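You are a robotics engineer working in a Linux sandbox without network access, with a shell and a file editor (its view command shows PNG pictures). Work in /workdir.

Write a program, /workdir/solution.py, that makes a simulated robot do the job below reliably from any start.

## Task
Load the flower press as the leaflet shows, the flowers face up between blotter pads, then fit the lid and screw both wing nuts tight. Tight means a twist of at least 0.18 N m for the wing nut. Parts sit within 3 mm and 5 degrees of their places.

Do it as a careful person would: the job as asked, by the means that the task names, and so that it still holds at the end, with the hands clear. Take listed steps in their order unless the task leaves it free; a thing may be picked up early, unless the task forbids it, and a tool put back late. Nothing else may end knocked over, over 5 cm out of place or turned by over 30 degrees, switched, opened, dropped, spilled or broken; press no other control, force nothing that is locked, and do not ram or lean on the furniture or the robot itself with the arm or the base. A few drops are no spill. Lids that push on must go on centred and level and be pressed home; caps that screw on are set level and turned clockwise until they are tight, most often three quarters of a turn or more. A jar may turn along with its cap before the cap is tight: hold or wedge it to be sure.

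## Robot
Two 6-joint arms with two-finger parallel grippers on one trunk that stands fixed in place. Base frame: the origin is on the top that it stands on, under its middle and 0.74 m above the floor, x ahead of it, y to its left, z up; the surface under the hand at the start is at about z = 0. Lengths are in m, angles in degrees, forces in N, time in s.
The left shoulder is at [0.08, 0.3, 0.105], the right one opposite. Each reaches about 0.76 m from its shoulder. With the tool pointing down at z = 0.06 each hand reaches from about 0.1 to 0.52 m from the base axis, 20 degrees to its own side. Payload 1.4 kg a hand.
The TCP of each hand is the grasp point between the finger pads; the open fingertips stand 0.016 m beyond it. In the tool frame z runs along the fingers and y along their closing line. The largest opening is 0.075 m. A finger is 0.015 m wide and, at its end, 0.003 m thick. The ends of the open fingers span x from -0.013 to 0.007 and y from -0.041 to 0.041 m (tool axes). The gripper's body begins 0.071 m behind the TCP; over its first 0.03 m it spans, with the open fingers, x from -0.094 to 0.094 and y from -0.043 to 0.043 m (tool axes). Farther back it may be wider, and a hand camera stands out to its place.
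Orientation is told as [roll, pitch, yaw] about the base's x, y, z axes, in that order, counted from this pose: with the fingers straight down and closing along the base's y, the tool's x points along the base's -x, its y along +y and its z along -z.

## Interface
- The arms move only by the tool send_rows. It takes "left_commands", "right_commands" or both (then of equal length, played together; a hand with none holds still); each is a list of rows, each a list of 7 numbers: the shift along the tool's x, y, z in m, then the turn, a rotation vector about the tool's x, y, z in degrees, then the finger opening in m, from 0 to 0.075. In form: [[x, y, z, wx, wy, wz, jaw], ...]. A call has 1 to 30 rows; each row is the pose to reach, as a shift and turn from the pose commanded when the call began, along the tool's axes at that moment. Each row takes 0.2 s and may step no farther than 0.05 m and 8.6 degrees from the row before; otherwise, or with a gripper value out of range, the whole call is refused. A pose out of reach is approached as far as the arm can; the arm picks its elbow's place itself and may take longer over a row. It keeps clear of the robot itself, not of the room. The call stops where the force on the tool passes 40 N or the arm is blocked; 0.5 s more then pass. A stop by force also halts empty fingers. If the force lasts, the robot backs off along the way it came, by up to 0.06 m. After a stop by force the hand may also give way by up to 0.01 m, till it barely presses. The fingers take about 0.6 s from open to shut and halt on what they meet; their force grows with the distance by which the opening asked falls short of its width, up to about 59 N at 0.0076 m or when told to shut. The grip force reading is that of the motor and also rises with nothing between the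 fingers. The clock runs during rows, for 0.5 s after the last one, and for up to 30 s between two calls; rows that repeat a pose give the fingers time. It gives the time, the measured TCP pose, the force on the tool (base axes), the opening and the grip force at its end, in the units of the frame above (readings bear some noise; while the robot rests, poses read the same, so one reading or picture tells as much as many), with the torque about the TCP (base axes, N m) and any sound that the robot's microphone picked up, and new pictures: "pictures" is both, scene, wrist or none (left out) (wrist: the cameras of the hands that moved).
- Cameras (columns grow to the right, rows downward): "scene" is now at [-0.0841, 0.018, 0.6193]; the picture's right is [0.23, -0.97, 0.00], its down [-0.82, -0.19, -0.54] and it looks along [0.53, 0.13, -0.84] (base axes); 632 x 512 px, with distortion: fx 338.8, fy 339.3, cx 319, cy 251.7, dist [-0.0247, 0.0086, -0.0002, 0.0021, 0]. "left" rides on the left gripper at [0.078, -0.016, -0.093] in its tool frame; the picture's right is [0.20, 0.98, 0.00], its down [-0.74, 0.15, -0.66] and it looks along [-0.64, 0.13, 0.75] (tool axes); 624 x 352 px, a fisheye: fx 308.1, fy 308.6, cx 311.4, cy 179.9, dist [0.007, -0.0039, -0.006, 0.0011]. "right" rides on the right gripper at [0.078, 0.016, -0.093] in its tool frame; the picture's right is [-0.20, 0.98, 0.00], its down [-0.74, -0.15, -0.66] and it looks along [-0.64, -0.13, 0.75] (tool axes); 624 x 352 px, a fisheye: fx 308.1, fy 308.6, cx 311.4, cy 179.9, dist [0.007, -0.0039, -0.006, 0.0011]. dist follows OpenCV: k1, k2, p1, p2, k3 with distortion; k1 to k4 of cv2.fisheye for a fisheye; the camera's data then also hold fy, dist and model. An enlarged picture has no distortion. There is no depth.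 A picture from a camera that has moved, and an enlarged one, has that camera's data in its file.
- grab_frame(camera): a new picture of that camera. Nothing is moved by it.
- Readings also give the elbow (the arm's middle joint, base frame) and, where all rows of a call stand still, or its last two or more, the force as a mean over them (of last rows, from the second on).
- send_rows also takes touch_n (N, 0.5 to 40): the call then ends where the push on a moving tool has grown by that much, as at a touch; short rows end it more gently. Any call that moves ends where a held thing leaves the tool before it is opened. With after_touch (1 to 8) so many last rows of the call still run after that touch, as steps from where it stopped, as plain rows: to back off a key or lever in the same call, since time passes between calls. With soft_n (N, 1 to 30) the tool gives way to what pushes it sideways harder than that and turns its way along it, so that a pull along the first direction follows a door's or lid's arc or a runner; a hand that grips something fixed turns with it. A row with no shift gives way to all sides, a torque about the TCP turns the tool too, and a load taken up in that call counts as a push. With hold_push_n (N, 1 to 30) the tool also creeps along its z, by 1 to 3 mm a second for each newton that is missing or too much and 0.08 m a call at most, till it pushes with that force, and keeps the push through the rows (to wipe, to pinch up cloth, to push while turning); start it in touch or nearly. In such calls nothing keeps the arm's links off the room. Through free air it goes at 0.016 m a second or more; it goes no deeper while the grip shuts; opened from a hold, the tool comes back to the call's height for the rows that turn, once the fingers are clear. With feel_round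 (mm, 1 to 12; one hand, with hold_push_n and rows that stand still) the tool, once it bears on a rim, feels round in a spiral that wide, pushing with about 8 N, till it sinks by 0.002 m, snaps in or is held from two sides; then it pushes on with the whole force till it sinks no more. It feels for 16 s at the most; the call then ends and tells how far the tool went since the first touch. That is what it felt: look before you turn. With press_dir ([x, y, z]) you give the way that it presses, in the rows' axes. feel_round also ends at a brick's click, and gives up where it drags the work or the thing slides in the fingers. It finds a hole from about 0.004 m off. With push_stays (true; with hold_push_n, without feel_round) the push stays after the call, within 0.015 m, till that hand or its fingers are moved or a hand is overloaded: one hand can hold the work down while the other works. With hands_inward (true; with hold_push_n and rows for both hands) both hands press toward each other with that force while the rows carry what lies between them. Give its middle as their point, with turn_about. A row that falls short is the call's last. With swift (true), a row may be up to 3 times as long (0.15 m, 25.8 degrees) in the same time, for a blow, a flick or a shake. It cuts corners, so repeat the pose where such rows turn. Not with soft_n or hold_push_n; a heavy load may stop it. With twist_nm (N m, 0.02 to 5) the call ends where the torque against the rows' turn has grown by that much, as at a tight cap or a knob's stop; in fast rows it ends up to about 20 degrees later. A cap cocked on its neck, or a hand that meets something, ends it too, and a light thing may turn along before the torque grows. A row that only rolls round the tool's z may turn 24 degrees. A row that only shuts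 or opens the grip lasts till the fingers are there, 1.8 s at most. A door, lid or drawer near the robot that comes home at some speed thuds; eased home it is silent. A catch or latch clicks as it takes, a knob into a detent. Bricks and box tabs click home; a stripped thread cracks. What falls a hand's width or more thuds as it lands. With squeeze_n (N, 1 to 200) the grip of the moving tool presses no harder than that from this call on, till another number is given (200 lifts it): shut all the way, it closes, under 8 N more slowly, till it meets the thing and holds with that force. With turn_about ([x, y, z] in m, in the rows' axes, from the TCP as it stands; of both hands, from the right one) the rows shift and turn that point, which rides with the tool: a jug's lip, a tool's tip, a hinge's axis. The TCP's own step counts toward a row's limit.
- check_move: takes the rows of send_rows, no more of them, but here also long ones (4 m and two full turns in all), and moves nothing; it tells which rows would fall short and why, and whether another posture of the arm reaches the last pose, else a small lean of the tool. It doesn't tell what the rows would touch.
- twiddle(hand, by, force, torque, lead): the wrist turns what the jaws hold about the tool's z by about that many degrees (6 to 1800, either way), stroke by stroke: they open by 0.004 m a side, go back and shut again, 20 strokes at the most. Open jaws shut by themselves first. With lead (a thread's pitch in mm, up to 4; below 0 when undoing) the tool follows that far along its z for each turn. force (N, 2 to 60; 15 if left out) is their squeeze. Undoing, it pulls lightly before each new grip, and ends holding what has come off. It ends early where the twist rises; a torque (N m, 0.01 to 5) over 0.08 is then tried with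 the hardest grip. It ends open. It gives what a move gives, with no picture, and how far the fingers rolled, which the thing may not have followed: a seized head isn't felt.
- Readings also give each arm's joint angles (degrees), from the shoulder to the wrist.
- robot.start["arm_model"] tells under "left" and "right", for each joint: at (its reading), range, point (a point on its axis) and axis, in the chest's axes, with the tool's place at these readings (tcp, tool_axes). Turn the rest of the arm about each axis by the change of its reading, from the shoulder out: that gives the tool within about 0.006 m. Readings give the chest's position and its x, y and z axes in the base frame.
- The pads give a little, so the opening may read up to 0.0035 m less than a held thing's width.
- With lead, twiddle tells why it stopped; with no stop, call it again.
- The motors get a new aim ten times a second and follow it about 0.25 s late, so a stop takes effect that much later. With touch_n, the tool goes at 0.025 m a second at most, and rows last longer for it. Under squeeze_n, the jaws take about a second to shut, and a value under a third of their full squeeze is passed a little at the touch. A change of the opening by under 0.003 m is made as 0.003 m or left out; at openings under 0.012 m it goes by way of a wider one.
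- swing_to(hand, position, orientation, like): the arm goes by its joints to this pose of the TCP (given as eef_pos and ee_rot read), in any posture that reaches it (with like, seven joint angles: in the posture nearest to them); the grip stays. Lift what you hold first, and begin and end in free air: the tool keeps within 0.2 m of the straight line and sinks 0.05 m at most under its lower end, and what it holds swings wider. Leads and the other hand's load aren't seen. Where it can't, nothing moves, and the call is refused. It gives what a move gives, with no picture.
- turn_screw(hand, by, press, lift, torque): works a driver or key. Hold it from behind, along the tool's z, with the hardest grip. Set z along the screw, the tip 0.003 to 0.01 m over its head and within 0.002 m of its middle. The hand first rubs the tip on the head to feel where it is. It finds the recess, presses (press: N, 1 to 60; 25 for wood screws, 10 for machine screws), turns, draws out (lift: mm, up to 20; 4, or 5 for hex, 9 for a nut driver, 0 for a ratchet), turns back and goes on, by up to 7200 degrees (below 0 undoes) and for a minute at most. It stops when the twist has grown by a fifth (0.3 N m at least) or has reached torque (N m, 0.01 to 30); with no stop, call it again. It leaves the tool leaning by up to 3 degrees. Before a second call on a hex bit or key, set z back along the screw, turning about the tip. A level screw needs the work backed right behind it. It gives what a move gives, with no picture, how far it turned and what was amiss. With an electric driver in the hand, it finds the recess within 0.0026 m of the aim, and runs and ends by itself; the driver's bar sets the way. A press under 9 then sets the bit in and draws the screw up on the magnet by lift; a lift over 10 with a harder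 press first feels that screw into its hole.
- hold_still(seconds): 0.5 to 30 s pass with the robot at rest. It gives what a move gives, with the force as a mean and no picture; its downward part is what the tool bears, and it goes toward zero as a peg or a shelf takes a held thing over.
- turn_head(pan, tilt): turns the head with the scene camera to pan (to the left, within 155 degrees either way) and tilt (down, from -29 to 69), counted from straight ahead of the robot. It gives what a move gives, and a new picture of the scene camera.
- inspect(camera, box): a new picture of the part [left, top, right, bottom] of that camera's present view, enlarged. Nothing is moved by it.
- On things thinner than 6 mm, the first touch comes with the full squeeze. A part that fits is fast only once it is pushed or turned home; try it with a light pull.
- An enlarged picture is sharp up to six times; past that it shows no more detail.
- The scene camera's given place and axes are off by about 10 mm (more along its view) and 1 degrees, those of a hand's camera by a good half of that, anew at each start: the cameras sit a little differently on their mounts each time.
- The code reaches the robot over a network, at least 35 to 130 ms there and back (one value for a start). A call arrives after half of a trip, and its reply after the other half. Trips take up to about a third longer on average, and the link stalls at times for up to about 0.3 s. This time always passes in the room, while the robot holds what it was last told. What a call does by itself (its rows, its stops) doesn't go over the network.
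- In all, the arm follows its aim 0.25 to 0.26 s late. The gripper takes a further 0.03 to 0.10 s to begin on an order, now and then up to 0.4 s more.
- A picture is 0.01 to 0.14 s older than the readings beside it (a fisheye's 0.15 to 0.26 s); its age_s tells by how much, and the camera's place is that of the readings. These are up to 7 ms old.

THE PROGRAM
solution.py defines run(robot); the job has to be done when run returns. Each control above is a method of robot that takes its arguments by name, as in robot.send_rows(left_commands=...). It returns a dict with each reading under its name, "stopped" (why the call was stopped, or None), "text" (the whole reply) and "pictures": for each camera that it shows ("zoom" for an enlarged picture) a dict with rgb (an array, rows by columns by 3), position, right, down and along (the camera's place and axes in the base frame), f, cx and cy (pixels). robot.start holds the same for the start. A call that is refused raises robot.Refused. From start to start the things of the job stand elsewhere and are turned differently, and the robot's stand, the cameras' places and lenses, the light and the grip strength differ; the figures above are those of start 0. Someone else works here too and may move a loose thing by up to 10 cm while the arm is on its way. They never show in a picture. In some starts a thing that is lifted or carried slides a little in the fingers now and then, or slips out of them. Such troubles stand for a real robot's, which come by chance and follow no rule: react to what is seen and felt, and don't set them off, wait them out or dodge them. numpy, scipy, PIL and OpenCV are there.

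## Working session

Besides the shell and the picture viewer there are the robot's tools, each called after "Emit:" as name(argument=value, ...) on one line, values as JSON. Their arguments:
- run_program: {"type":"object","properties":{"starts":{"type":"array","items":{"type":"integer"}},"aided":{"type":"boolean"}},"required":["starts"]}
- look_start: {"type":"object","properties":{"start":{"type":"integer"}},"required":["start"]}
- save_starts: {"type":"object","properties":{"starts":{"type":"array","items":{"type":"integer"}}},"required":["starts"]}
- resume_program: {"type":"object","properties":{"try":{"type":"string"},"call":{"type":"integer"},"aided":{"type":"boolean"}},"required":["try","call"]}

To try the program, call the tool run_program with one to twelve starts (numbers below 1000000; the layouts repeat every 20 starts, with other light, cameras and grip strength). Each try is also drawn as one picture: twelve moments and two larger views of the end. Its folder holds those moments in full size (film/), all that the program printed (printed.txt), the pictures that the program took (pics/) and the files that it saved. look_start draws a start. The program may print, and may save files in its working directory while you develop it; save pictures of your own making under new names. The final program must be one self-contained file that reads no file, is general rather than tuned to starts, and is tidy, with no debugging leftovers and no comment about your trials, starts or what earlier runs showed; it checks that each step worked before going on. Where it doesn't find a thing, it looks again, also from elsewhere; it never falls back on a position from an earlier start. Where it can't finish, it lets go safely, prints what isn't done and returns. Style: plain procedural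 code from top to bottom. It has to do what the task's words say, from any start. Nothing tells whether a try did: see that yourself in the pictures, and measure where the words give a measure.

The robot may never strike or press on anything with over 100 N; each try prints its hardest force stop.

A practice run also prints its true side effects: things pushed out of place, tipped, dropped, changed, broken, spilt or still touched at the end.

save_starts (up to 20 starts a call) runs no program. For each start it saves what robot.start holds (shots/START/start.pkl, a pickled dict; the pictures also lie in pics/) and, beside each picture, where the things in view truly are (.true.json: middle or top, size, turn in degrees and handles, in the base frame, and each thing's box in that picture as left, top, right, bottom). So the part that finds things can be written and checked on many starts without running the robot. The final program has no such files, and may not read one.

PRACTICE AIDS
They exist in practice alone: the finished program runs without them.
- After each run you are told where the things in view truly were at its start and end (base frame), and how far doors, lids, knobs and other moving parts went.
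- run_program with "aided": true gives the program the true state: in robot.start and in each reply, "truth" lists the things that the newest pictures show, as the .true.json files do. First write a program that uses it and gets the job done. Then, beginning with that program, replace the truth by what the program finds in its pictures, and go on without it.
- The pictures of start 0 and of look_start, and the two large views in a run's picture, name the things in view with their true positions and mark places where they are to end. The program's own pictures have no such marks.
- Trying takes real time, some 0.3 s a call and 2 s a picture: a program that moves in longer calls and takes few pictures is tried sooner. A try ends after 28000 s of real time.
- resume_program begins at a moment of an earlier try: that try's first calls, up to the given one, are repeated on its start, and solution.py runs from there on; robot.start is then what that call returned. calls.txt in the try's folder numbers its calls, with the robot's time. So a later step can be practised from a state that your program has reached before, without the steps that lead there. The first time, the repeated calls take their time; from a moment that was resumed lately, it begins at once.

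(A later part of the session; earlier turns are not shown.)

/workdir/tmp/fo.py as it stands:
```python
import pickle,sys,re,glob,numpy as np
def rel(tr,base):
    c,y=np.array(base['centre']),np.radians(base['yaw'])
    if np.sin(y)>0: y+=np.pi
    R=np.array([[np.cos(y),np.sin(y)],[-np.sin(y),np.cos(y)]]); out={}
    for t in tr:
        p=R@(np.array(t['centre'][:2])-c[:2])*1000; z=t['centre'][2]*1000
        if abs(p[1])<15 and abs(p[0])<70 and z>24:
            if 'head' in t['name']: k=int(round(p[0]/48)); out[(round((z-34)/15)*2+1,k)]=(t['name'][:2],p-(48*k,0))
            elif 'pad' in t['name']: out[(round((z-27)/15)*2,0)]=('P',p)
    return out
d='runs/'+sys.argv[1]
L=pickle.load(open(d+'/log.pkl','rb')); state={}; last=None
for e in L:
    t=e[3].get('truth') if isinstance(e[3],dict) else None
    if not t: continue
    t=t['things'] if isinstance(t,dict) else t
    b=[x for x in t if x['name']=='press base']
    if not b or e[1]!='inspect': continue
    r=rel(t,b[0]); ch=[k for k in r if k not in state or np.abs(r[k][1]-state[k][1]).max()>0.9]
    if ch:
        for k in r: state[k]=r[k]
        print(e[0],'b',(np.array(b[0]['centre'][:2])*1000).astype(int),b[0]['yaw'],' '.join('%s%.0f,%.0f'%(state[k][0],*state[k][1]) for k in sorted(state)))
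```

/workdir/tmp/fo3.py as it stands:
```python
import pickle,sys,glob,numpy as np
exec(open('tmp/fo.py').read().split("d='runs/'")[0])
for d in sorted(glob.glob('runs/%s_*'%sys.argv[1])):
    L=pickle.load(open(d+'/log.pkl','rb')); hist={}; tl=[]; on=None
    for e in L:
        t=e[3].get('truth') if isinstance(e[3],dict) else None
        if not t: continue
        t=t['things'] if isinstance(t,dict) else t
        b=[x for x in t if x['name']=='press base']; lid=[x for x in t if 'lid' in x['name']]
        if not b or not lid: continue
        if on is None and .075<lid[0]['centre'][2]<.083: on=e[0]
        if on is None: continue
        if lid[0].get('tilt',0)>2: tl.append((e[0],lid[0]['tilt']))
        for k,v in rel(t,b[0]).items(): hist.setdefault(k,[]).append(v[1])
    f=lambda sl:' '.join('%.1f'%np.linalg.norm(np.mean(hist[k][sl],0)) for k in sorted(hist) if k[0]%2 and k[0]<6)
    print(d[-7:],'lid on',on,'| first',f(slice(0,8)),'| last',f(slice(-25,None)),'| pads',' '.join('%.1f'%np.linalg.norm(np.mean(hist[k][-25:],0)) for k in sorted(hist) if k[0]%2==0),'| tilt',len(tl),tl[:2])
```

Emit:
run_program(starts=[52,53,54,55,56,57,58,59,61,64,66,70], aided=true)

```text
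start 52: the program ran to its end; ended at 2045 s after 798 calls; force stops 0; side effects: none; picture: runs/041_start52/film.png
truly, at the start (base frame, m): press base middle [0.327, 0.12, 0.052], turned -90.0 degrees; blotter pad middle [0.191, 0.36, 0.019], turned -90.0 degrees; yellow chrysanthemum head middle [0.246, -0.176, 0.013], turned 6.0 degrees; yellow chrysanthemum head middle [0.261, -0.044, 0.013], turned 20.0 degrees; yellow chrysanthemum head middle [0.136, -0.001, 0.008], turned 104.0 degrees; blotter pad middle [0.275, 0.36, 0.019], turned -90.0 degrees; purple aster head middle [0.393, -0.211, 0.013], turned -81.0 degrees; purple aster head middle [0.323, -0.026, 0.013], turned -176.0 degrees; purple aster head middle [0.227, -0.237, 0.01], turned 100.0 degrees; blotter pad middle [0.359, 0.36, 0.019], turned -90.0 degrees; pink daisy head middle [0.439, -0.115, 0.013], turned 133.0 degrees; pink daisy head middle [0.213, -0.115, 0.013], turned -40.0 degrees; pink daisy head middle [0.444, -0.034, 0.013], turned -130.0 degrees; blotter pad middle [0.443, 0.36, 0.019], turned -90.0 degrees; press lid middle [0.439, 0.12, 0.014], turned -90.0 degrees; wing nut middle [0.217, 0.17, 0.017], turned -110.0 degrees
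truly, at the end (base frame, m): press base middle [0.324, 0.124, 0.052], turned -96.0 degrees; blotter pad middle [0.324, 0.125, 0.072], turned 84.0 degrees; yellow chrysanthemum head middle [0.329, 0.172, 0.034], turned -18.0 degrees; blotter pad middle [0.324, 0.124, 0.057], turned -96.0 degrees; purple aster head middle [0.329, 0.173, 0.049], turned 126.0 degrees; blotter pad middle [0.324, 0.124, 0.042], turned -96.0 degrees; pink daisy head middle [0.323, 0.124, 0.064], turned 102.0 degrees; pink daisy head middle [0.318, 0.076, 0.064], turned -3.0 degrees; blotter pad middle [0.323, 0.126, 0.027], turned -96.0 degrees; press lid middle [0.324, 0.124, 0.08], turned -96.0 degrees; wing nut middle [0.315, 0.042, 0.095], turned -16.0 degrees; wing nut middle [0.333, 0.207, 0.095], turned 40.0 degrees; yellow t-shirt middle [0.279, -0.373, 0.032], its own corners (two of the hem, then the upper outer ends) [[0.275, -0.294, 0.001], [0.283, -0.366, 0.001], [0.181, -0.422, 0.001], [0.356, -0.318, 0.001]], the middle of its top edge [0.257, -0.457, 0.005], 20% lying open; press board middle [0.317, 0.12, 0.008], turned -90.0 degrees
The press is loaded and both wing nuts are tight.

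start 53: the program ran to its end; ended at 2076 s after 831 calls; force stops 0; side effects: none; picture: runs/041_start53/film.png
truly, at the start (base frame, m): press base middle [0.327, 0.12, 0.052], turned -90.0 degrees; blotter pad middle [0.191, 0.36, 0.019], turned -90.0 degrees; yellow chrysanthemum head middle [0.213, -0.008, 0.013], turned -34.0 degrees; yellow chrysanthemum head middle [0.35, -0.204, 0.013], turned -107.0 degrees; yellow chrysanthemum head middle [0.274, -0.211, 0.013], turned 12.0 degrees; blotter pad middle [0.275, 0.36, 0.019], turned -90.0 degrees; purple aster head middle [0.237, -0.113, 0.013], turned -39.0 degrees; purple aster head middle [0.317, -0.045, 0.013], turned 8.0 degrees; purple aster head middle [0.489, -0.123, 0.01], turned -172.0 degrees; blotter pad middle [0.359, 0.36, 0.019], turned -90.0 degrees; pink daisy head middle [0.21, -0.234, 0.011], turned -92.0 degrees; pink daisy head middle [0.339, -0.132, 0.013], turned -120.0 degrees; pink daisy head middle [0.404, -0.028, 0.013], turned -74.0 degrees; blotter pad middle [0.443, 0.36, 0.019], turned -90.0 degrees; press lid middle [0.439, 0.12, 0.014], turned -90.0 degrees; wing nut middle [0.217, 0.17, 0.017], turned -110.0 degrees
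truly, at the end (base frame, m): press base middle [0.323, 0.119, 0.052], turned -94.0 degrees; blotter pad middle [0.322, 0.119, 0.071], turned 86.0 degrees; yellow chrysanthemum head middle [0.325, 0.167, 0.034], turned -69.0 degrees; blotter pad middle [0.322, 0.119, 0.056], turned -94.0 degrees; purple aster head middle [0.325, 0.167, 0.049], turned -112.0 degrees; purple aster head middle [0.321, 0.119, 0.049], turned -148.0 degrees; blotter pad middle [0.322, 0.12, 0.042], turned -94.0 degrees; pink daisy head middle [0.325, 0.167, 0.064], turned -138.0 degrees; blotter pad middle [0.322, 0.119, 0.027], turned -94.0 degrees; press lid middle [0.322, 0.118, 0.08], turned -94.0 degrees; wing nut middle [0.318, 0.036, 0.095], turned 23.0 degrees; wing nut middle [0.329, 0.202, 0.095], turned -128.0 degrees; yellow t-shirt middle [0.279, -0.373, 0.032], its own corners (two of the hem, then the upper outer ends) [[0.275, -0.294, 0.001], [0.283, -0.366, 0.001], [0.181, -0.422, 0.001], [0.356, -0.318, 0.001]], the middle of its top edge [0.257, -0.457, 0.005], 20% lying open; press board middle [0.317, 0.12, 0.008], turned -90.0 degrees
The press is loaded and both wing nuts are tight.

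start 54: the program ran to its end; ended at 1916 s after 767 calls; force stops 0; side effects: none; picture: runs/041_start54/film.png
truly, at the start (base frame, m): press base middle [0.327, 0.12, 0.052], turned -90.0 degrees; blotter pad middle [0.191, 0.36, 0.019], turned -90.0 degrees; yellow chrysanthemum head middle [0.232, -0.041, 0.013], turned -180.0 degrees; yellow chrysanthemum head middle [0.344, -0.216, 0.013], turned 115.0 degrees; yellow chrysanthemum head middle [0.473, -0.147, 0.013], turned 6.0 degrees; blotter pad middle [0.275, 0.36, 0.019], turned -90.0 degrees; purple aster head middle [0.217, -0.092, 0.013], turned -1.0 degrees; purple aster head middle [0.309, -0.026, 0.013], turned 169.0 degrees; purple aster head middle [0.47, -0.229, 0.013], turned 130.0 degrees; blotter pad middle [0.359, 0.36, 0.019], turned -90.0 degrees; pink daisy head middle [0.216, -0.174, 0.013], turned 96.0 degrees; pink daisy head middle [0.394, -0.139, 0.013], turned 25.0 degrees; pink daisy head middle [0.43, -0.043, 0.013], turned 22.0 degrees; blotter pad middle [0.443, 0.36, 0.019], turned -90.0 degrees; press lid middle [0.439, 0.12, 0.014], turned -90.0 degrees; wing nut middle [0.217, 0.17, 0.017], turned -110.0 degrees
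truly, at the end (base frame, m): press base middle [0.317, 0.127, 0.052], turned -94.0 degrees; blotter pad middle [0.315, 0.126, 0.071], turned 86.0 degrees; yellow chrysanthemum head middle [0.319, 0.175, 0.034], turned 155.0 degrees; yellow chrysanthemum head middle [0.316, 0.127, 0.034], turned 72.0 degrees; blotter pad middle [0.316, 0.127, 0.056], turned -94.0 degrees; purple aster head middle [0.319, 0.174, 0.049], turned 125.0 degrees; blotter pad middle [0.316, 0.127, 0.042], turned -94.0 degrees; pink daisy head middle [0.316, 0.127, 0.064], turned 24.0 degrees; pink daisy head middle [0.313, 0.078, 0.064], turned -57.0 degrees; blotter pad middle [0.316, 0.127, 0.027], turned -94.0 degrees; press lid middle [0.316, 0.126, 0.08], turned -94.0 degrees; wing nut middle [0.311, 0.044, 0.095], turned -16.0 degrees; wing nut middle [0.322, 0.209, 0.095], turned 70.0 degrees; yellow t-shirt middle [0.279, -0.373, 0.032], its own corners (two of the hem, then the upper outer ends) [[0.275, -0.294, 0.001], [0.283, -0.366, 0.001], [0.181, -0.422, 0.001], [0.356, -0.318, 0.001]], the middle of its top edge [0.257, -0.457, 0.005], 20% lying open; press board middle [0.317, 0.12, 0.008], turned -90.0 degrees
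The press is loaded and both wing nuts are tight.

start 55: the program ran to its end; ended at 1972 s after 757 calls; force stops 0; side effects: none; picture: runs/041_start55/film.png
truly, at the start (base frame, m): press base middle [0.327, 0.12, 0.052], turned -90.0 degrees; blotter pad middle [0.191, 0.36, 0.019], turned -90.0 degrees; yellow chrysanthemum head middle [0.171, -0.012, 0.013], turned -117.0 degrees; yellow chrysanthemum head middle [0.372, -0.198, 0.013], turned -67.0 degrees; yellow chrysanthemum head middle [0.407, -0.121, 0.013], turned -86.0 degrees; blotter pad middle [0.275, 0.36, 0.019], turned -90.0 degrees; purple aster head middle [0.237, -0.113, 0.013], turned -39.0 degrees; purple aster head middle [0.318, -0.098, 0.013], turned 44.0 degrees; purple aster head middle [0.464, -0.235, 0.011], turned 26.0 degrees; blotter pad middle [0.359, 0.36, 0.019], turned -90.0 degrees; pink daisy head middle [0.207, -0.184, 0.013], turned 26.0 degrees; pink daisy head middle [0.492, -0.157, 0.009], turned 26.0 degrees; pink daisy head middle [0.402, -0.049, 0.013], turned -164.0 degrees; blotter pad middle [0.443, 0.36, 0.019], turned -90.0 degrees; press lid middle [0.439, 0.12, 0.014], turned -90.0 degrees; wing nut middle [0.202, 0.179, 0.017], turned -12.0 degrees
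truly, at the end (base frame, m): press base middle [0.323, 0.125, 0.052], turned -96.0 degrees; blotter pad middle [0.322, 0.126, 0.071], turned 84.0 degrees; yellow chrysanthemum head middle [0.316, 0.079, 0.034], turned -79.0 degrees; blotter pad middle [0.324, 0.125, 0.056], turned -97.0 degrees; blotter pad middle [0.323, 0.126, 0.042], turned -97.0 degrees; pink daisy head middle [0.323, 0.125, 0.064], turned 56.0 degrees; pink daisy head middle [0.329, 0.173, 0.064], turned -168.0 degrees; blotter pad middle [0.322, 0.127, 0.027], turned -96.0 degrees; press lid middle [0.323, 0.124, 0.08], turned -96.0 degrees; wing nut middle [0.314, 0.043, 0.095], turned -17.0 degrees; wing nut middle [0.332, 0.208, 0.095], turned -129.0 degrees; yellow t-shirt middle [0.279, -0.373, 0.032], its own corners (two of the hem, then the upper outer ends) [[0.275, -0.294, 0.001], [0.283, -0.366, 0.001], [0.181, -0.422, 0.001], [0.356, -0.318, 0.001]], the middle of its top edge [0.257, -0.457, 0.005], 20% lying open; press board middle [0.317, 0.12, 0.008], turned -90.0 degrees
The press is loaded and both wing nuts are tight.

start 56: the program ran to its end; ended at 1905 s after 754 calls; force stops 0; side effects: none; picture: runs/041_start56/film.png
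truly, at the start (base frame, m): press base middle [0.377, 0.22, 0.052], turned -90.0 degrees; blotter pad middle [0.241, 0.46, 0.019], turned -90.0 degrees; yellow chrysanthemum head middle [0.293, 0.005, 0.013], turned 41.0 degrees; yellow chrysanthemum head middle [0.354, -0.1, 0.013], turned -13.0 degrees; yellow chrysanthemum head middle [0.524, -0.121, 0.013], turned 0.0 degrees; blotter pad middle [0.325, 0.46, 0.019], turned -90.0 degrees; purple aster head middle [0.52, -0.058, 0.013], turned 119.0 degrees; purple aster head middle [0.367, 0.055, 0.013], turned 8.0 degrees; purple aster head middle [0.434, -0.081, 0.013], turned -87.0 degrees; blotter pad middle [0.409, 0.46, 0.019], turned -90.0 degrees; pink daisy head middle [0.28, -0.06, 0.013], turned -157.0 degrees; pink daisy head middle [0.262, -0.14, 0.009], turned 143.0 degrees; pink daisy head middle [0.459, 0.04, 0.013], turned -114.0 degrees; blotter pad middle [0.493, 0.46, 0.019], turned -90.0 degrees; press lid middle [0.489, 0.22, 0.014], turned -90.0 degrees; wing nut middle [0.284, 0.288, 0.017], turned 118.0 degrees
truly, at the end (base frame, m): press base middle [0.374, 0.218, 0.052], turned -94.0 degrees; blotter pad middle [0.375, 0.217, 0.071], turned 86.0 degrees; blotter pad middle [0.375, 0.217, 0.056], turned -94.0 degrees; purple aster head middle [0.375, 0.217, 0.049], turned 96.0 degrees; purple aster head middle [0.378, 0.264, 0.049], turned -46.0 degrees; blotter pad middle [0.375, 0.218, 0.042], turned -94.0 degrees; pink daisy head middle [0.374, 0.217, 0.064], turned 97.0 degrees; blotter pad middle [0.374, 0.218, 0.027], turned -94.0 degrees; press lid middle [0.374, 0.217, 0.08], turned -93.0 degrees; wing nut middle [0.369, 0.135, 0.095], turned -134.0 degrees; wing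 nut middle [0.379, 0.301, 0.095], turned 32.0 degrees; yellow t-shirt middle [0.329, -0.273, 0.032], its own corners (two of the hem, then the upper outer ends) [[0.325, -0.194, 0.001], [0.333, -0.266, 0.001], [0.231, -0.322, 0.001], [0.406, -0.218, 0.001]], the middle of its top edge [0.307, -0.357, 0.005], 20% lying open; press board middle [0.367, 0.22, 0.008], turned -90.0 degrees
The press is loaded and both wing nuts are tight.

start 57: the program ran to its end; ended at 2259 s after 902 calls; force stops 0; side effects: none; picture: runs/041_start57/film.png
truly, at the start (base frame, m): press base middle [0.327, 0.12, 0.052], turned -90.0 degrees; blotter pad middle [0.191, 0.36, 0.019], turned -90.0 degrees; yellow chrysanthemum head middle [0.232, -0.041, 0.013], turned -180.0 degrees; yellow chrysanthemum head middle [0.327, -0.189, 0.013], turned -133.0 degrees; yellow chrysanthemum head middle [0.464, -0.129, 0.013], turned -159.0 degrees; blotter pad middle [0.275, 0.36, 0.019], turned -90.0 degrees; purple aster head middle [0.174, -0.016, 0.013], turned 99.0 degrees; purple aster head middle [0.339, -0.044, 0.013], turned -123.0 degrees; purple aster head middle [0.463, -0.224, 0.013], turned 21.0 degrees; blotter pad middle [0.359, 0.36, 0.019], turned -90.0 degrees; pink daisy head middle [0.205, -0.156, 0.013], turned 123.0 degrees; pink daisy head middle [0.322, -0.117, 0.013], turned 149.0 degrees; pink daisy head middle [0.452, -0.032, 0.013], turned -67.0 degrees; blotter pad middle [0.443, 0.36, 0.019], turned -90.0 degrees; press lid middle [0.426, 0.118, 0.014], turned -91.0 degrees; wing nut middle [0.217, 0.17, 0.017], turned -110.0 degrees
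truly, at the end (base frame, m): press base middle [0.324, 0.129, 0.052], turned -90.0 degrees; blotter pad middle [0.324, 0.127, 0.071], turned 91.0 degrees; yellow chrysanthemum head middle [0.323, 0.129, 0.034], turned 130.0 degrees; blotter pad middle [0.324, 0.128, 0.057], turned -89.0 degrees; purple aster head middle [0.323, 0.081, 0.049], turned 169.0 degrees; blotter pad middle [0.324, 0.128, 0.042], turned -90.0 degrees; pink daisy head middle [0.324, 0.082, 0.064], turned -164.0 degrees; blotter pad middle [0.323, 0.13, 0.027], turned -90.0 degrees; press lid middle [0.324, 0.127, 0.08], turned -89.0 degrees; wing nut middle [0.324, 0.212, 0.095], turned 36.0 degrees; wing nut middle [0.325, 0.046, 0.095], turned -11.0 degrees; yellow t-shirt middle [0.279, -0.373, 0.032], its own corners (two of the hem, then the upper outer ends) [[0.275, -0.294, 0.001], [0.283, -0.366, 0.001], [0.181, -0.422, 0.001], [0.356, -0.318, 0.001]], the middle of its top edge [0.257, -0.457, 0.005], 20% lying open; press board middle [0.317, 0.12, 0.008], turned -90.0 degrees
The press is loaded and both wing nuts are tight.

start 58: the program ran to its end; ended at 1121 s after 483 calls; force stops 0; side effects: none; picture: runs/041_start58/film.png
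truly, at the start (base frame, m): press base middle [0.377, 0.12, 0.052], turned -90.0 degrees; blotter pad middle [0.241, 0.36, 0.019], turned -90.0 degrees; yellow chrysanthemum head middle [0.404, -0.111, 0.013], turned 1.0 degrees; yellow chrysanthemum head middle [0.53, -0.13, 0.013], turned -9.0 degrees; yellow chrysanthemum head middle [0.457, -0.121, 0.013], turned -86.0 degrees; blotter pad middle [0.325, 0.36, 0.019], turned -90.0 degrees; purple aster head middle [0.322, -0.121, 0.013], turned -10.0 degrees; purple aster head middle [0.367, -0.045, 0.013], turned 8.0 degrees; purple aster head middle [0.456, -0.208, 0.013], turned -159.0 degrees; blotter pad middle [0.409, 0.36, 0.019], turned -90.0 degrees; pink daisy head middle [0.383, -0.234, 0.011], turned 10.0 degrees; pink daisy head middle [0.222, -0.004, 0.013], turned 138.0 degrees; pink daisy head middle [0.492, -0.068, 0.013], turned 180.0 degrees; blotter pad middle [0.493, 0.36, 0.019], turned -90.0 degrees; press lid middle [0.489, 0.12, 0.014], turned -90.0 degrees; wing nut middle [0.267, 0.17, 0.017], turned -110.0 degrees
truly, at the end (base frame, m): press base middle [0.381, 0.117, 0.052], turned -90.0 degrees; blotter pad middle [0.381, 0.116, 0.071], turned -90.0 degrees; yellow chrysanthemum head middle [0.381, 0.165, 0.034], turned -13.0 degrees; yellow chrysanthemum head middle [0.381, 0.117, 0.034], turned -1.0 degrees; yellow chrysanthemum head middle [0.382, 0.069, 0.034], turned -143.0 degrees; blotter pad middle [0.382, 0.116, 0.057], turned -90.0 degrees; purple aster head middle [0.385, 0.163, 0.049], turned 56.0 degrees; blotter pad middle [0.382, 0.117, 0.042], turned -90.0 degrees; pink daisy head middle [0.396, 0.066, 0.064], turned -76.0 degrees; blotter pad middle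 [0.381, 0.117, 0.027], turned -90.0 degrees; press lid middle [0.32, 0.145, 0.023], turned 90.0 degrees; wing nut middle [0.267, 0.17, 0.017], turned -110.0 degrees; wing nut middle [0.267, 0.07, 0.017], turned -70.0 degrees; yellow t-shirt middle [0.329, -0.373, 0.032], its own corners (two of the hem, then the upper outer ends) [[0.325, -0.294, 0.001], [0.333, -0.366, 0.001], [0.231, -0.422, 0.001], [0.406, -0.318, 0.001]], the middle of its top edge [0.307, -0.457, 0.005], 20% lying open
Stopped: the lid could not be fitted. Not done: the lid, the wing nuts, the last check.

start 59: the program ran to its end; ended at 2028 s after 829 calls; force stops 0; side effects: none; picture: runs/041_start59/film.png
truly, at the start (base frame, m): press base middle [0.327, 0.12, 0.052], turned -90.0 degrees; blotter pad middle [0.191, 0.36, 0.019], turned -90.0 degrees; yellow chrysanthemum head middle [0.183, -0.016, 0.013], turned 121.0 degrees; yellow chrysanthemum head middle [0.227, -0.244, 0.008], turned -173.0 degrees; yellow chrysanthemum head middle [0.402, -0.179, 0.013], turned 6.0 degrees; blotter pad middle [0.275, 0.36, 0.019], turned -90.0 degrees; purple aster head middle [0.332, -0.182, 0.013], turned 137.0 degrees; purple aster head middle [0.343, -0.071, 0.013], turned 84.0 degrees; purple aster head middle [0.486, -0.166, 0.011], turned -132.0 degrees; blotter pad middle [0.359, 0.36, 0.019], turned -90.0 degrees; pink daisy head middle [0.226, -0.143, 0.013], turned 162.0 degrees; pink daisy head middle [0.248, -0.021, 0.013], turned -3.0 degrees; pink daisy head middle [0.42, -0.027, 0.013], turned 62.0 degrees; blotter pad middle [0.443, 0.36, 0.019], turned -90.0 degrees; press lid middle [0.439, 0.12, 0.014], turned -90.0 degrees; wing nut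 middle [0.217, 0.17, 0.017], turned -110.0 degrees
truly, at the end (base frame, m): press base middle [0.326, 0.124, 0.052], turned -94.0 degrees; blotter pad middle [0.325, 0.123, 0.071], turned 86.0 degrees; blotter pad middle [0.327, 0.124, 0.056], turned -94.0 degrees; purple aster head middle [0.331, 0.171, 0.049], turned 146.0 degrees; purple aster head middle [0.327, 0.124, 0.049], turned -104.0 degrees; blotter pad middle [0.326, 0.124, 0.042], turned -94.0 degrees; pink daisy head middle [0.326, 0.172, 0.064], turned -40.0 degrees; pink daisy head middle [0.322, 0.123, 0.064], turned 160.0 degrees; blotter pad middle [0.326, 0.125, 0.027], turned -95.0 degrees; press lid middle [0.326, 0.125, 0.08], turned 86.0 degrees; wing nut middle [0.32, 0.041, 0.095], turned 28.0 degrees; wing nut middle [0.333, 0.207, 0.095], turned -166.0 degrees; yellow t-shirt middle [0.279, -0.373, 0.032], its own corners (two of the hem, then the upper outer ends) [[0.275, -0.294, 0.001], [0.283, -0.366, 0.001], [0.181, -0.422, 0.001], [0.356, -0.318, 0.001]], the middle of its top edge [0.257, -0.457, 0.005], 20% lying open; press board middle [0.317, 0.12, 0.008], turned -90.0 degrees
The press is loaded and both wing nuts are tight.

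start 61: the program ran to its end; ended at 2090 s after 859 calls; force stops 0; side effects: none; picture: runs/041_start61/film.png
truly, at the start (base frame, m): press base middle [0.327, 0.12, 0.052], turned -90.0 degrees; blotter pad middle [0.191, 0.36, 0.019], turned -90.0 degrees; yellow chrysanthemum head middle [0.171, -0.018, 0.013], turned 105.0 degrees; yellow chrysanthemum head middle [0.351, -0.228, 0.013], turned -131.0 degrees; yellow chrysanthemum head middle [0.461, -0.218, 0.013], turned -117.0 degrees; blotter pad middle [0.275, 0.36, 0.019], turned -90.0 degrees; purple aster head middle [0.237, -0.085, 0.013], turned 79.0 degrees; purple aster head middle [0.317, -0.045, 0.013], turned 8.0 degrees; purple aster head middle [0.489, -0.131, 0.01], turned 128.0 degrees; blotter pad middle [0.359, 0.36, 0.019], turned -90.0 degrees; pink daisy head middle [0.245, -0.239, 0.009], turned -63.0 degrees; pink daisy head middle [0.42, -0.13, 0.013], turned -77.0 degrees; pink daisy head middle [0.444, -0.057, 0.013], turned -151.0 degrees; blotter pad middle [0.443, 0.36, 0.019], turned -90.0 degrees; press lid middle [0.439, 0.12, 0.014], turned -90.0 degrees; wing nut middle [0.217, 0.17, 0.017], turned -110.0 degrees
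truly, at the end (base frame, m): press base middle [0.325, 0.124, 0.052], turned -93.0 degrees; blotter pad middle [0.325, 0.122, 0.071], turned 88.0 degrees; blotter pad middle [0.324, 0.124, 0.056], turned -92.0 degrees; purple aster head middle [0.327, 0.171, 0.049], turned -31.0 degrees; purple aster head middle [0.325, 0.124, 0.049], turned 169.0 degrees; blotter pad middle [0.325, 0.123, 0.042], turned -93.0 degrees; pink daisy head middle [0.321, 0.075, 0.064], turned -66.0 degrees; pink daisy head middle [0.326, 0.17, 0.064], turned 135.0 degrees; blotter pad middle [0.327, 0.123, 0.027], turned -93.0 degrees; press lid middle [0.324, 0.123, 0.08], turned -92.0 degrees; wing nut middle [0.329, 0.207, 0.095], turned -129.0 degrees; wing nut middle [0.321, 0.041, 0.095], turned 31.0 degrees; yellow t-shirt middle [0.279, -0.373, 0.032], its own corners (two of the hem, then the upper outer ends) [[0.275, -0.294, 0.001], [0.283, -0.366, 0.001], [0.181, -0.422, 0.001], [0.356, -0.318, 0.001]], the middle of its top edge [0.257, -0.457, 0.005], 20% lying open; press board middle [0.317, 0.12, 0.008], turned -90.0 degrees
The press is loaded and both wing nuts are tight.

start 64: the program ran to its end; ended at 1899 s after 769 calls; force stops 0; side effects: none; picture: runs/041_start64/film.png
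truly, at the start (base frame, m): press base middle [0.327, 0.12, 0.052], turned -90.0 degrees; blotter pad middle [0.191, 0.36, 0.019], turned -90.0 degrees; yellow chrysanthemum head middle [0.233, 0.011, 0.013], turned 111.0 degrees; yellow chrysanthemum head middle [0.483, -0.236, 0.01], turned 53.0 degrees; yellow chrysanthemum head middle [0.222, -0.244, 0.008], turned 94.0 degrees; blotter pad middle [0.275, 0.36, 0.019], turned -90.0 degrees; purple aster head middle [0.382, -0.122, 0.013], turned -84.0 degrees; purple aster head middle [0.331, -0.051, 0.013], turned 22.0 degrees; purple aster head middle [0.462, -0.129, 0.013], turned -89.0 degrees; blotter pad middle [0.359, 0.36, 0.019], turned -90.0 degrees; pink daisy head middle [0.406, -0.199, 0.013], turned 93.0 degrees; pink daisy head middle [0.159, -0.02, 0.013], turned -77.0 degrees; pink daisy head middle [0.402, -0.049, 0.013], turned -164.0 degrees; blotter pad middle [0.443, 0.36, 0.019], turned -90.0 degrees; press lid middle [0.424, 0.115, 0.014], turned 83.0 degrees; wing nut middle [0.217, 0.17, 0.017], turned -110.0 degrees
truly, at the end (base frame, m): press base middle [0.327, 0.124, 0.052], turned -92.0 degrees; blotter pad middle [0.328, 0.125, 0.071], turned 88.0 degrees; yellow chrysanthemum head middle [0.33, 0.173, 0.034], turned 80.0 degrees; blotter pad middle [0.328, 0.125, 0.056], turned -92.0 degrees; purple aster head middle [0.326, 0.076, 0.049], turned -77.0 degrees; purple aster head middle [0.33, 0.172, 0.049], turned -21.0 degrees; purple aster head middle [0.327, 0.125, 0.049], turned -139.0 degrees; blotter pad middle [0.327, 0.125, 0.042], turned -92.0 degrees; pink daisy head middle [0.326, 0.076, 0.064], turned -118.0 degrees; blotter pad middle [0.327, 0.125,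 0.027], turned -92.0 degrees; press lid middle [0.328, 0.125, 0.08], turned -92.0 degrees; wing nut middle [0.324, 0.041, 0.095], turned -16.0 degrees; wing nut middle [0.33, 0.207, 0.095], turned 14.0 degrees; yellow t-shirt middle [0.279, -0.373, 0.032], its own corners (two of the hem, then the upper outer ends) [[0.275, -0.294, 0.001], [0.283, -0.366, 0.001], [0.181, -0.422, 0.001], [0.356, -0.318, 0.001]], the middle of its top edge [0.257, -0.457, 0.005], 20% lying open; press board middle [0.317, 0.12, 0.008], turned -90.0 degrees
The press is loaded and both wing nuts are tight.

start 66: the program ran to its end; ended at 2089 s after 844 calls; force stops 0; side effects: none; picture: runs/041_start66/film.png
truly, at the start (base frame, m): press base middle [0.372, 0.141, 0.052], turned 110.0 degrees; blotter pad middle [0.241, 0.41, 0.019], turned -90.0 degrees; yellow chrysanthemum head middle [0.498, -0.06, 0.013], turned -3.0 degrees; yellow chrysanthemum head middle [0.396, -0.136, 0.013], turned -145.0 degrees; yellow chrysanthemum head middle [0.295, -0.127, 0.013], turned 176.0 degrees; blotter pad middle [0.325, 0.41, 0.019], turned -90.0 degrees; purple aster head middle [0.278, -0.056, 0.013], turned -88.0 degrees; purple aster head middle [0.382, -0.035, 0.013], turned -108.0 degrees; purple aster head middle [0.492, -0.186, 0.01], turned 24.0 degrees; blotter pad middle [0.409, 0.41, 0.019], turned -90.0 degrees; pink daisy head middle [0.221, 0.024, 0.013], turned -87.0 degrees; pink daisy head middle [0.27, -0.187, 0.01], turned 85.0 degrees; pink daisy head middle [0.44, -0.04, 0.013], turned -101.0 degrees; blotter pad middle [0.493, 0.41, 0.019], turned -90.0 degrees; press lid middle [0.489, 0.17, 0.014], turned -90.0 degrees; wing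 nut middle [0.267, 0.22, 0.017], turned -110.0 degrees
truly, at the end (base frame, m): press base middle [0.371, 0.143, 0.052], turned 109.0 degrees; blotter pad middle [0.371, 0.143, 0.071], turned -71.0 degrees; yellow chrysanthemum head middle [0.384, 0.098, 0.034], turned 2.0 degrees; blotter pad middle [0.371, 0.143, 0.056], turned -71.0 degrees; purple aster head middle [0.386, 0.099, 0.049], turned -34.0 degrees; blotter pad middle [0.371, 0.144, 0.042], turned -72.0 degrees; pink daisy head middle [0.354, 0.189, 0.064], turned -99.0 degrees; pink daisy head middle [0.386, 0.098, 0.064], turned -91.0 degrees; blotter pad middle [0.369, 0.143, 0.027], turned -71.0 degrees; press lid middle [0.371, 0.143, 0.08], turned 109.0 degrees; wing nut middle [0.344, 0.221, 0.095], turned 15.0 degrees; wing nut middle [0.397, 0.064, 0.095], turned -139.0 degrees; yellow t-shirt middle [0.329, -0.323, 0.032], its own corners (two of the hem, then the upper outer ends) [[0.325, -0.244, 0.001], [0.333, -0.316, 0.001], [0.231, -0.372, 0.001], [0.406, -0.268, 0.001]], the middle of its top edge [0.307, -0.407, 0.005], 20% lying open; press board middle [0.367, 0.17, 0.008], turned -90.0 degrees
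The press is loaded and both wing nuts are tight.

start 70: the program ran to its end; ended at 1859 s after 724 calls; force stops 0; side effects: none; picture: runs/041_start70/film.png
truly, at the start (base frame, m): press base middle [0.327, 0.12, 0.052], turned -90.0 degrees; blotter pad middle [0.191, 0.36, 0.019], turned -90.0 degrees; yellow chrysanthemum head middle [0.184, 0.008, 0.013], turned 10.0 degrees; yellow chrysanthemum head middle [0.319, -0.218, 0.013], turned -19.0 degrees; yellow chrysanthemum head middle [0.322, -0.122, 0.013], turned -89.0 degrees; blotter pad middle [0.275, 0.36, 0.019], turned -90.0 degrees; purple aster head middle [0.209, -0.126, 0.013], turned -105.0 degrees; purple aster head middle [0.351, -0.026, 0.013], turned 96.0 degrees; purple aster head middle [0.487, -0.215, 0.011], turned -129.0 degrees; blotter pad middle [0.359, 0.36, 0.019], turned -90.0 degrees; pink daisy head middle [0.418, -0.178, 0.013], turned 129.0 degrees; pink daisy head middle [0.216, -0.052, 0.013], turned 103.0 degrees; pink daisy head middle [0.434, -0.076, 0.013], turned -77.0 degrees; blotter pad middle [0.443, 0.36, 0.019], turned -90.0 degrees; press lid middle [0.439, 0.12, 0.014], turned -90.0 degrees; wing nut middle [0.217, 0.17, 0.017], turned -110.0 degrees
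truly, at the end (base frame, m): press base middle [0.331, 0.123, 0.052], turned -94.0 degrees; blotter pad middle [0.331, 0.122, 0.071], turned 86.0 degrees; blotter pad middle [0.332, 0.122, 0.056], turned -94.0 degrees; purple aster head middle [0.334, 0.17, 0.049], turned 124.0 degrees; blotter pad middle [0.331, 0.123, 0.042], turned -94.0 degrees; pink daisy head middle [0.329, 0.073, 0.064], turned -137.0 degrees; blotter pad middle [0.332, 0.123, 0.027], turned -93.0 degrees; press lid middle [0.332, 0.122, 0.08], turned -94.0 degrees; wing nut middle [0.326, 0.04, 0.095], turned -149.0 degrees; wing nut middle [0.336, 0.206, 0.095], turned 13.0 degrees; yellow t-shirt middle [0.279, -0.373, 0.032], its own corners (two of the hem, then the upper outer ends) [[0.275, -0.294, 0.001], [0.283, -0.366, 0.001], [0.181, -0.422, 0.001], [0.356, -0.318, 0.001]], the middle of its top edge [0.257, -0.457, 0.005], 20% lying open; press board middle [0.317, 0.12, 0.008], turned -90.0 degrees
The press is loaded and both wing nuts are tight.
```

```bash
cd /workdir; python3 tmp/fo3.py 041 | cut -c1-200; grep -c MISHAP runs/041_*/dbg.txt; grep -n "CHECKPOINT" runs/041_start58/dbg.txt; awk '/CHECKPOINT pink/{f=1} f' runs/041_start58/dbg.txt | cut -c1-170 | head -120
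```

```text
start52 lid on 445 | first 0.0 0.0 0.0 1.4 1.0 1.0 1.1 1.0 2.0 | last 0.3 0.7 1.5 0.9 1.1 0.6 0.2 0.7 0.9 | pads 1.8 0.5 0.5 0.6 | tilt 0 []
start53 lid on 432 | first 1.0 1.0 1.0 0.0 1.0 1.4 0.0 1.0 1.0 | last 1.4 0.5 0.7 1.4 2.4 2.3 2.0 1.1 2.2 | pads 1.0 1.8 1.5 1.5 | tilt 0 []
start54 lid on 381 | first 1.0 0.0 1.0 1.0 0.0 1.0 0.0 1.0 0.0 | last 1.3 1.0 0.8 1.3 1.1 1.2 1.9 1.0 0.8 | pads 1.0 1.0 1.2 1.4 | tilt 0 []
start55 lid on 401 | first 0.0 1.4 1.0 1.4 1.0 1.0 1.0 1.0 1.0 | last 1.2 2.1 1.7 1.2 1.1 1.4 0.9 0.1 0.9 | pads 1.7 0.9 1.1 1.1 | tilt 0 []
start56 lid on 408 | first 1.4 1.4 1.0 1.4 1.4 1.0 1.4 2.0 1.4 | last 1.0 0.3 0.2 1.3 1.0 0.1 2.0 1.0 1.1 | pads 0.0 1.0 1.0 1.4 | tilt 0 []
start57 lid on 432 | first 1.0 1.4 1.0 1.4 1.0 1.0 1.4 1.0 1.0 | last 2.0 1.5 2.2 0.6 0.5 1.0 2.0 1.2 1.0 | pads 1.8 1.1 1.1 1.5 | tilt 0 []
start58 lid on None | first  | last  | pads  | tilt 0 []
start59 lid on 453 | first 0.7 1.0 0.7 1.2 1.0 1.3 4.3 3.2 2.9 | last 0.3 1.1 1.7 1.1 0.5 0.3 4.2 4.6 3.8 | pads 1.1 0.0 0.7 1.8 | tilt 0 []
start61 lid on 440 | first 1.4 1.4 2.2 0.0 0.0 1.0 1.0 1.0 1.0 | last 1.1 1.7 1.6 0.9 0.0 0.9 1.7 1.2 1.0 | pads 2.2 0.5 0.4 1.3 | tilt 0 []
start64 lid on 396 | first 1.4 1.0 1.4 0.0 0.9 0.0 1.0 0.0 0.0 | last 1.7 1.0 0.7 1.4 1.0 0.7 2.1 1.6 0.3 | pads 1.0 1.0 1.4 1.4 | tilt 0 []
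start66 lid on 377 | first 1.1 0.0 1.1 0.5 0.0 1.5 0.5 0.0 0.5 | last 1.0 1.0 2.1 1.6 0.5 1.9 1.6 0.8 1.0 | pads 1.9 1.2 0.2 0.7 | tilt 0 []
start70 lid on 381 | first 1.0 0.0 1.0 0.0 1.0 1.0 1.0 1.0 1.4 | last 1.0 0.1 0.9 0.9 0.4 0.5 1.4 0.9 2.4 | pads 1.0 0.5 1.5 1.1 | tilt 0 []
runs/041_start52/dbg.txt:0
runs/041_start53/dbg.txt:1
runs/041_start54/dbg.txt:0
runs/041_start55/dbg.txt:0
runs/041_start56/dbg.txt:2
runs/041_start57/dbg.txt:1
runs/041_start58/dbg.txt:7
runs/041_start59/dbg.txt:3
runs/041_start61/dbg.txt:1
runs/041_start64/dbg.txt:0
runs/041_start66/dbg.txt:2
runs/041_start70/dbg.txt:0
2:[39 172s] CHECKPOINT cal
17:[57 217s] CHECKPOINT pad6
114:[167 508s] CHECKPOINT yellow_167
128:[182 554s] CHECKPOINT pad21
227:[297 849s] CHECKPOINT purple_297
247:[319 910s] CHECKPOINT pad36
308:[397 1123s] CHECKPOINT pink_397
326:[416 1166s] CHECKPOINT pad51
[397 1123s] CHECKPOINT pink_397
[397 1123s] grip cost 0.0 [ 0.02 -0.01  8.5 ] tilt 0 yaw -90
[399 1128s] take pad 0.96 153 [-0.34  0.28  0.26 -0.23  0.06  0.06]
[399 1128s] grip cost 0.0 [-0.01  0.    8.5 ] tilt 0 yaw -90
[400 1131s]    glide [0.23 1.62 6.6  8.93 0.57 0.44] [-0.41 -0.04  0.32  0.06  0.09  0.04]
[401 1134s] width 0.0552 21.2
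[403 1142s] held pad 0.83 126 1 [ 0.54  0.03  0.44  0.19  0.08 -0.07]
[404 1146s]    glide [0.68 0.4  3.31 2.94 0.64 1.23] [ 0.11 -0.55 -2.    0.34  0.05 -0.03]
[405 1147s]    glide [0.06 0.22 0.13 0.21 0.   0.  ] [-0.07 -0.43 -1.49  0.34  0.05 -0.03]
[406 1149s]    glide [0.06 0.16 0.1  0.13 0.   0.  ] [ 0.02 -0.51 -0.03  0.3  -0.01 -0.03]
[407 1150s]    glide [0.08 0.   0.   0.07 0.05 0.05] [-0.96  0.15 -0.11  0.43  0.25 -0.2 ]
[408 1152s]    glide [0.31 0.   0.18 0.   0.53 0.15] [-0.81  0.73  0.11  0.33  0.44 -0.02]
[409 1154s]    glide [0.29 0.   0.19 0.   0.72 0.34] [ 0.2  -0.07  0.58 -0.47  0.71 -0.12]
[410 1157s] first [ 0.8  -0.63  1.87 -0.6   0.53 -0.12]
[411 1158s] held pad 0.84 127 1 [-0.02 -0.03 -0.09 -0.02  0.08 -0.01]
[412 1160s] down [ 0.44 -0.47 -1.96 -0.5   0.57 -0.11]
[416 1166s] press 1.00 58 [ 0.95  0.46  0.07 -0.09 -0.    0.23]
[416 1166s] on top pad 0.99 177 [-0.47  0.43  0.33 -0.11  0.26  0.14]
[416 1166s] CHECKPOINT pad51
[416 1166s] grip cost 0.3 [ 0.  -0.   6.5] tilt 0 yaw 90
[419 1174s] take lid 1.00 176 [ 0.42  0.66 -0.12 -0.15  0.24  0.16]
[419 1174s] grip cost 0.3 [-0.02  0.03  6.5 ] tilt 0 yaw 90
[420 1178s]    glide [0.6  0.96 7.05 7.57 0.85 0.89] [ 0.84 -0.05 -0.58  0.13 -0.13  0.1 ]
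[421 1181s] width 0.0576 23.4
[423 1199s] !! call 423 send_rows stopped in row 25 (left hand): the held thing left the tool; the commanded pose is now the measured one
[423 1199s] MISHAP stopped in row 25 (left hand): the held thing left the tool; the commanded pose is now the measured one
[428 1204s] press 0.95 54 [ 8.05 -0.37  0.05 -0.01 -0.02 -0.16]
[428 1204s] on top lid 0.09 12 [ 0.05 -1.32  0.39 -0.26  0.32  2.63]
[430 1207s] press 0.33 19 [ 1.74  0.32  0.   -0.01 -0.03  1.79]
[430 1207s] press 0.91 52 [ 4.03  0.29  0.02 -0.04 -0.11  0.19]
[432 1209s] grip cost 7.6 [10.04 -2.37  6.09] tilt 0 yaw 89
[435 1222s] take lid 0.87 150 [ 1.33  0.02 -1.95  0.35  1.28  0.15]
[435 1222s] grip cost 8.7 [10.   -2.23  6.11] tilt 0 yaw 90
[436 1241s]    glide [0.92 3.75 7.01 9.97 1.16 1.57] [ -0.29  -0.1  -41.07   1.08   2.31   0.01]
[436 1241s] MISHAP the hand has met something
[441 1256s] press 0.91 53 [-0.48 -1.    0.01 -0.   -0.01 -0.1 ]
[443 1258s] grip cost 7.6 [10.06 -2.37  6.11] tilt 1 yaw 89
[446 1272s] take lid 0.87 150 [ 1.9  -0.13 -2.45  0.44  1.46  0.32]
[446 1273s] grip cost 9.2 [10.02 -2.2   6.13] tilt 0 yaw 89
[447 1292s]    glide [1.   3.76 6.42 9.44 1.05 1.51] [  0.18  -0.16 -36.23   0.97   2.11  -0.14]
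[447 1292s] MISHAP the hand has met something
[452 1308s] press 0.91 53 [-0.02 -0.48  0.01 -0.01 -0.03 -0.08]
[454 1310s] grip cost 7.8 [10.05 -2.33  6.11] tilt 0 yaw 89
[457 1326s] take lid 0.88 151 [ 1.56 -0.24 -2.12  0.37  1.38  0.28]
[457 1326s] grip cost 9.2 [10.01 -2.17  6.14] tilt 0 yaw 89
[458 1346s]    glide [0.96 3.54 6.44 9.52 0.88 1.63] [  0.45  -1.09 -35.53   0.92   2.02  -0.08]
[458 1346s] MISHAP the hand has met something
[463 1363s] press 0.91 53 [-0.    0.02 -0.   -0.   -0.01 -0.04]
[465 1365s] grip cost 8.5 [10.01 -2.21  6.12] tilt 0 yaw 89
[468 1380s] take lid 0.86 149 [ 0.72 -0.25 -0.87 -0.    0.55 -0.02]
[468 1381s] grip cost 9.3 [10.01 -2.15  6.14] tilt 0 yaw 89
[469 1403s]    glide [0.93 3.26 6.8  9.48 0.67 1.11] [ -1.53  -0.92 -35.49   0.75   2.4   -0.07]
[469 1403s] MISHAP the hand has met something
[474 1420s] press 0.91 53 [-0.16 -0.14  0.   -0.   -0.   -0.01]
[476 1422s] grip cost 9.6 [ 9.96 -1.97  6.22] tilt 0 yaw 90
[479 1437s] take lid 0.88 151 [-0.19 -0.51 -0.19 -0.35 -1.38 -0.25]
[479 1437s] grip cost 9.6 [10.   -2.11  6.15] tilt 0 yaw 89
[480 1458s]    glide [0.86 3.11 7.09 9.77 0.34 0.89] [ -1.96  -1.71 -38.25   0.6    2.5   -0.  ]
[480 1458s] MISHAP the hand has met something
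[483 1471s] end cpu 74.645138117
```

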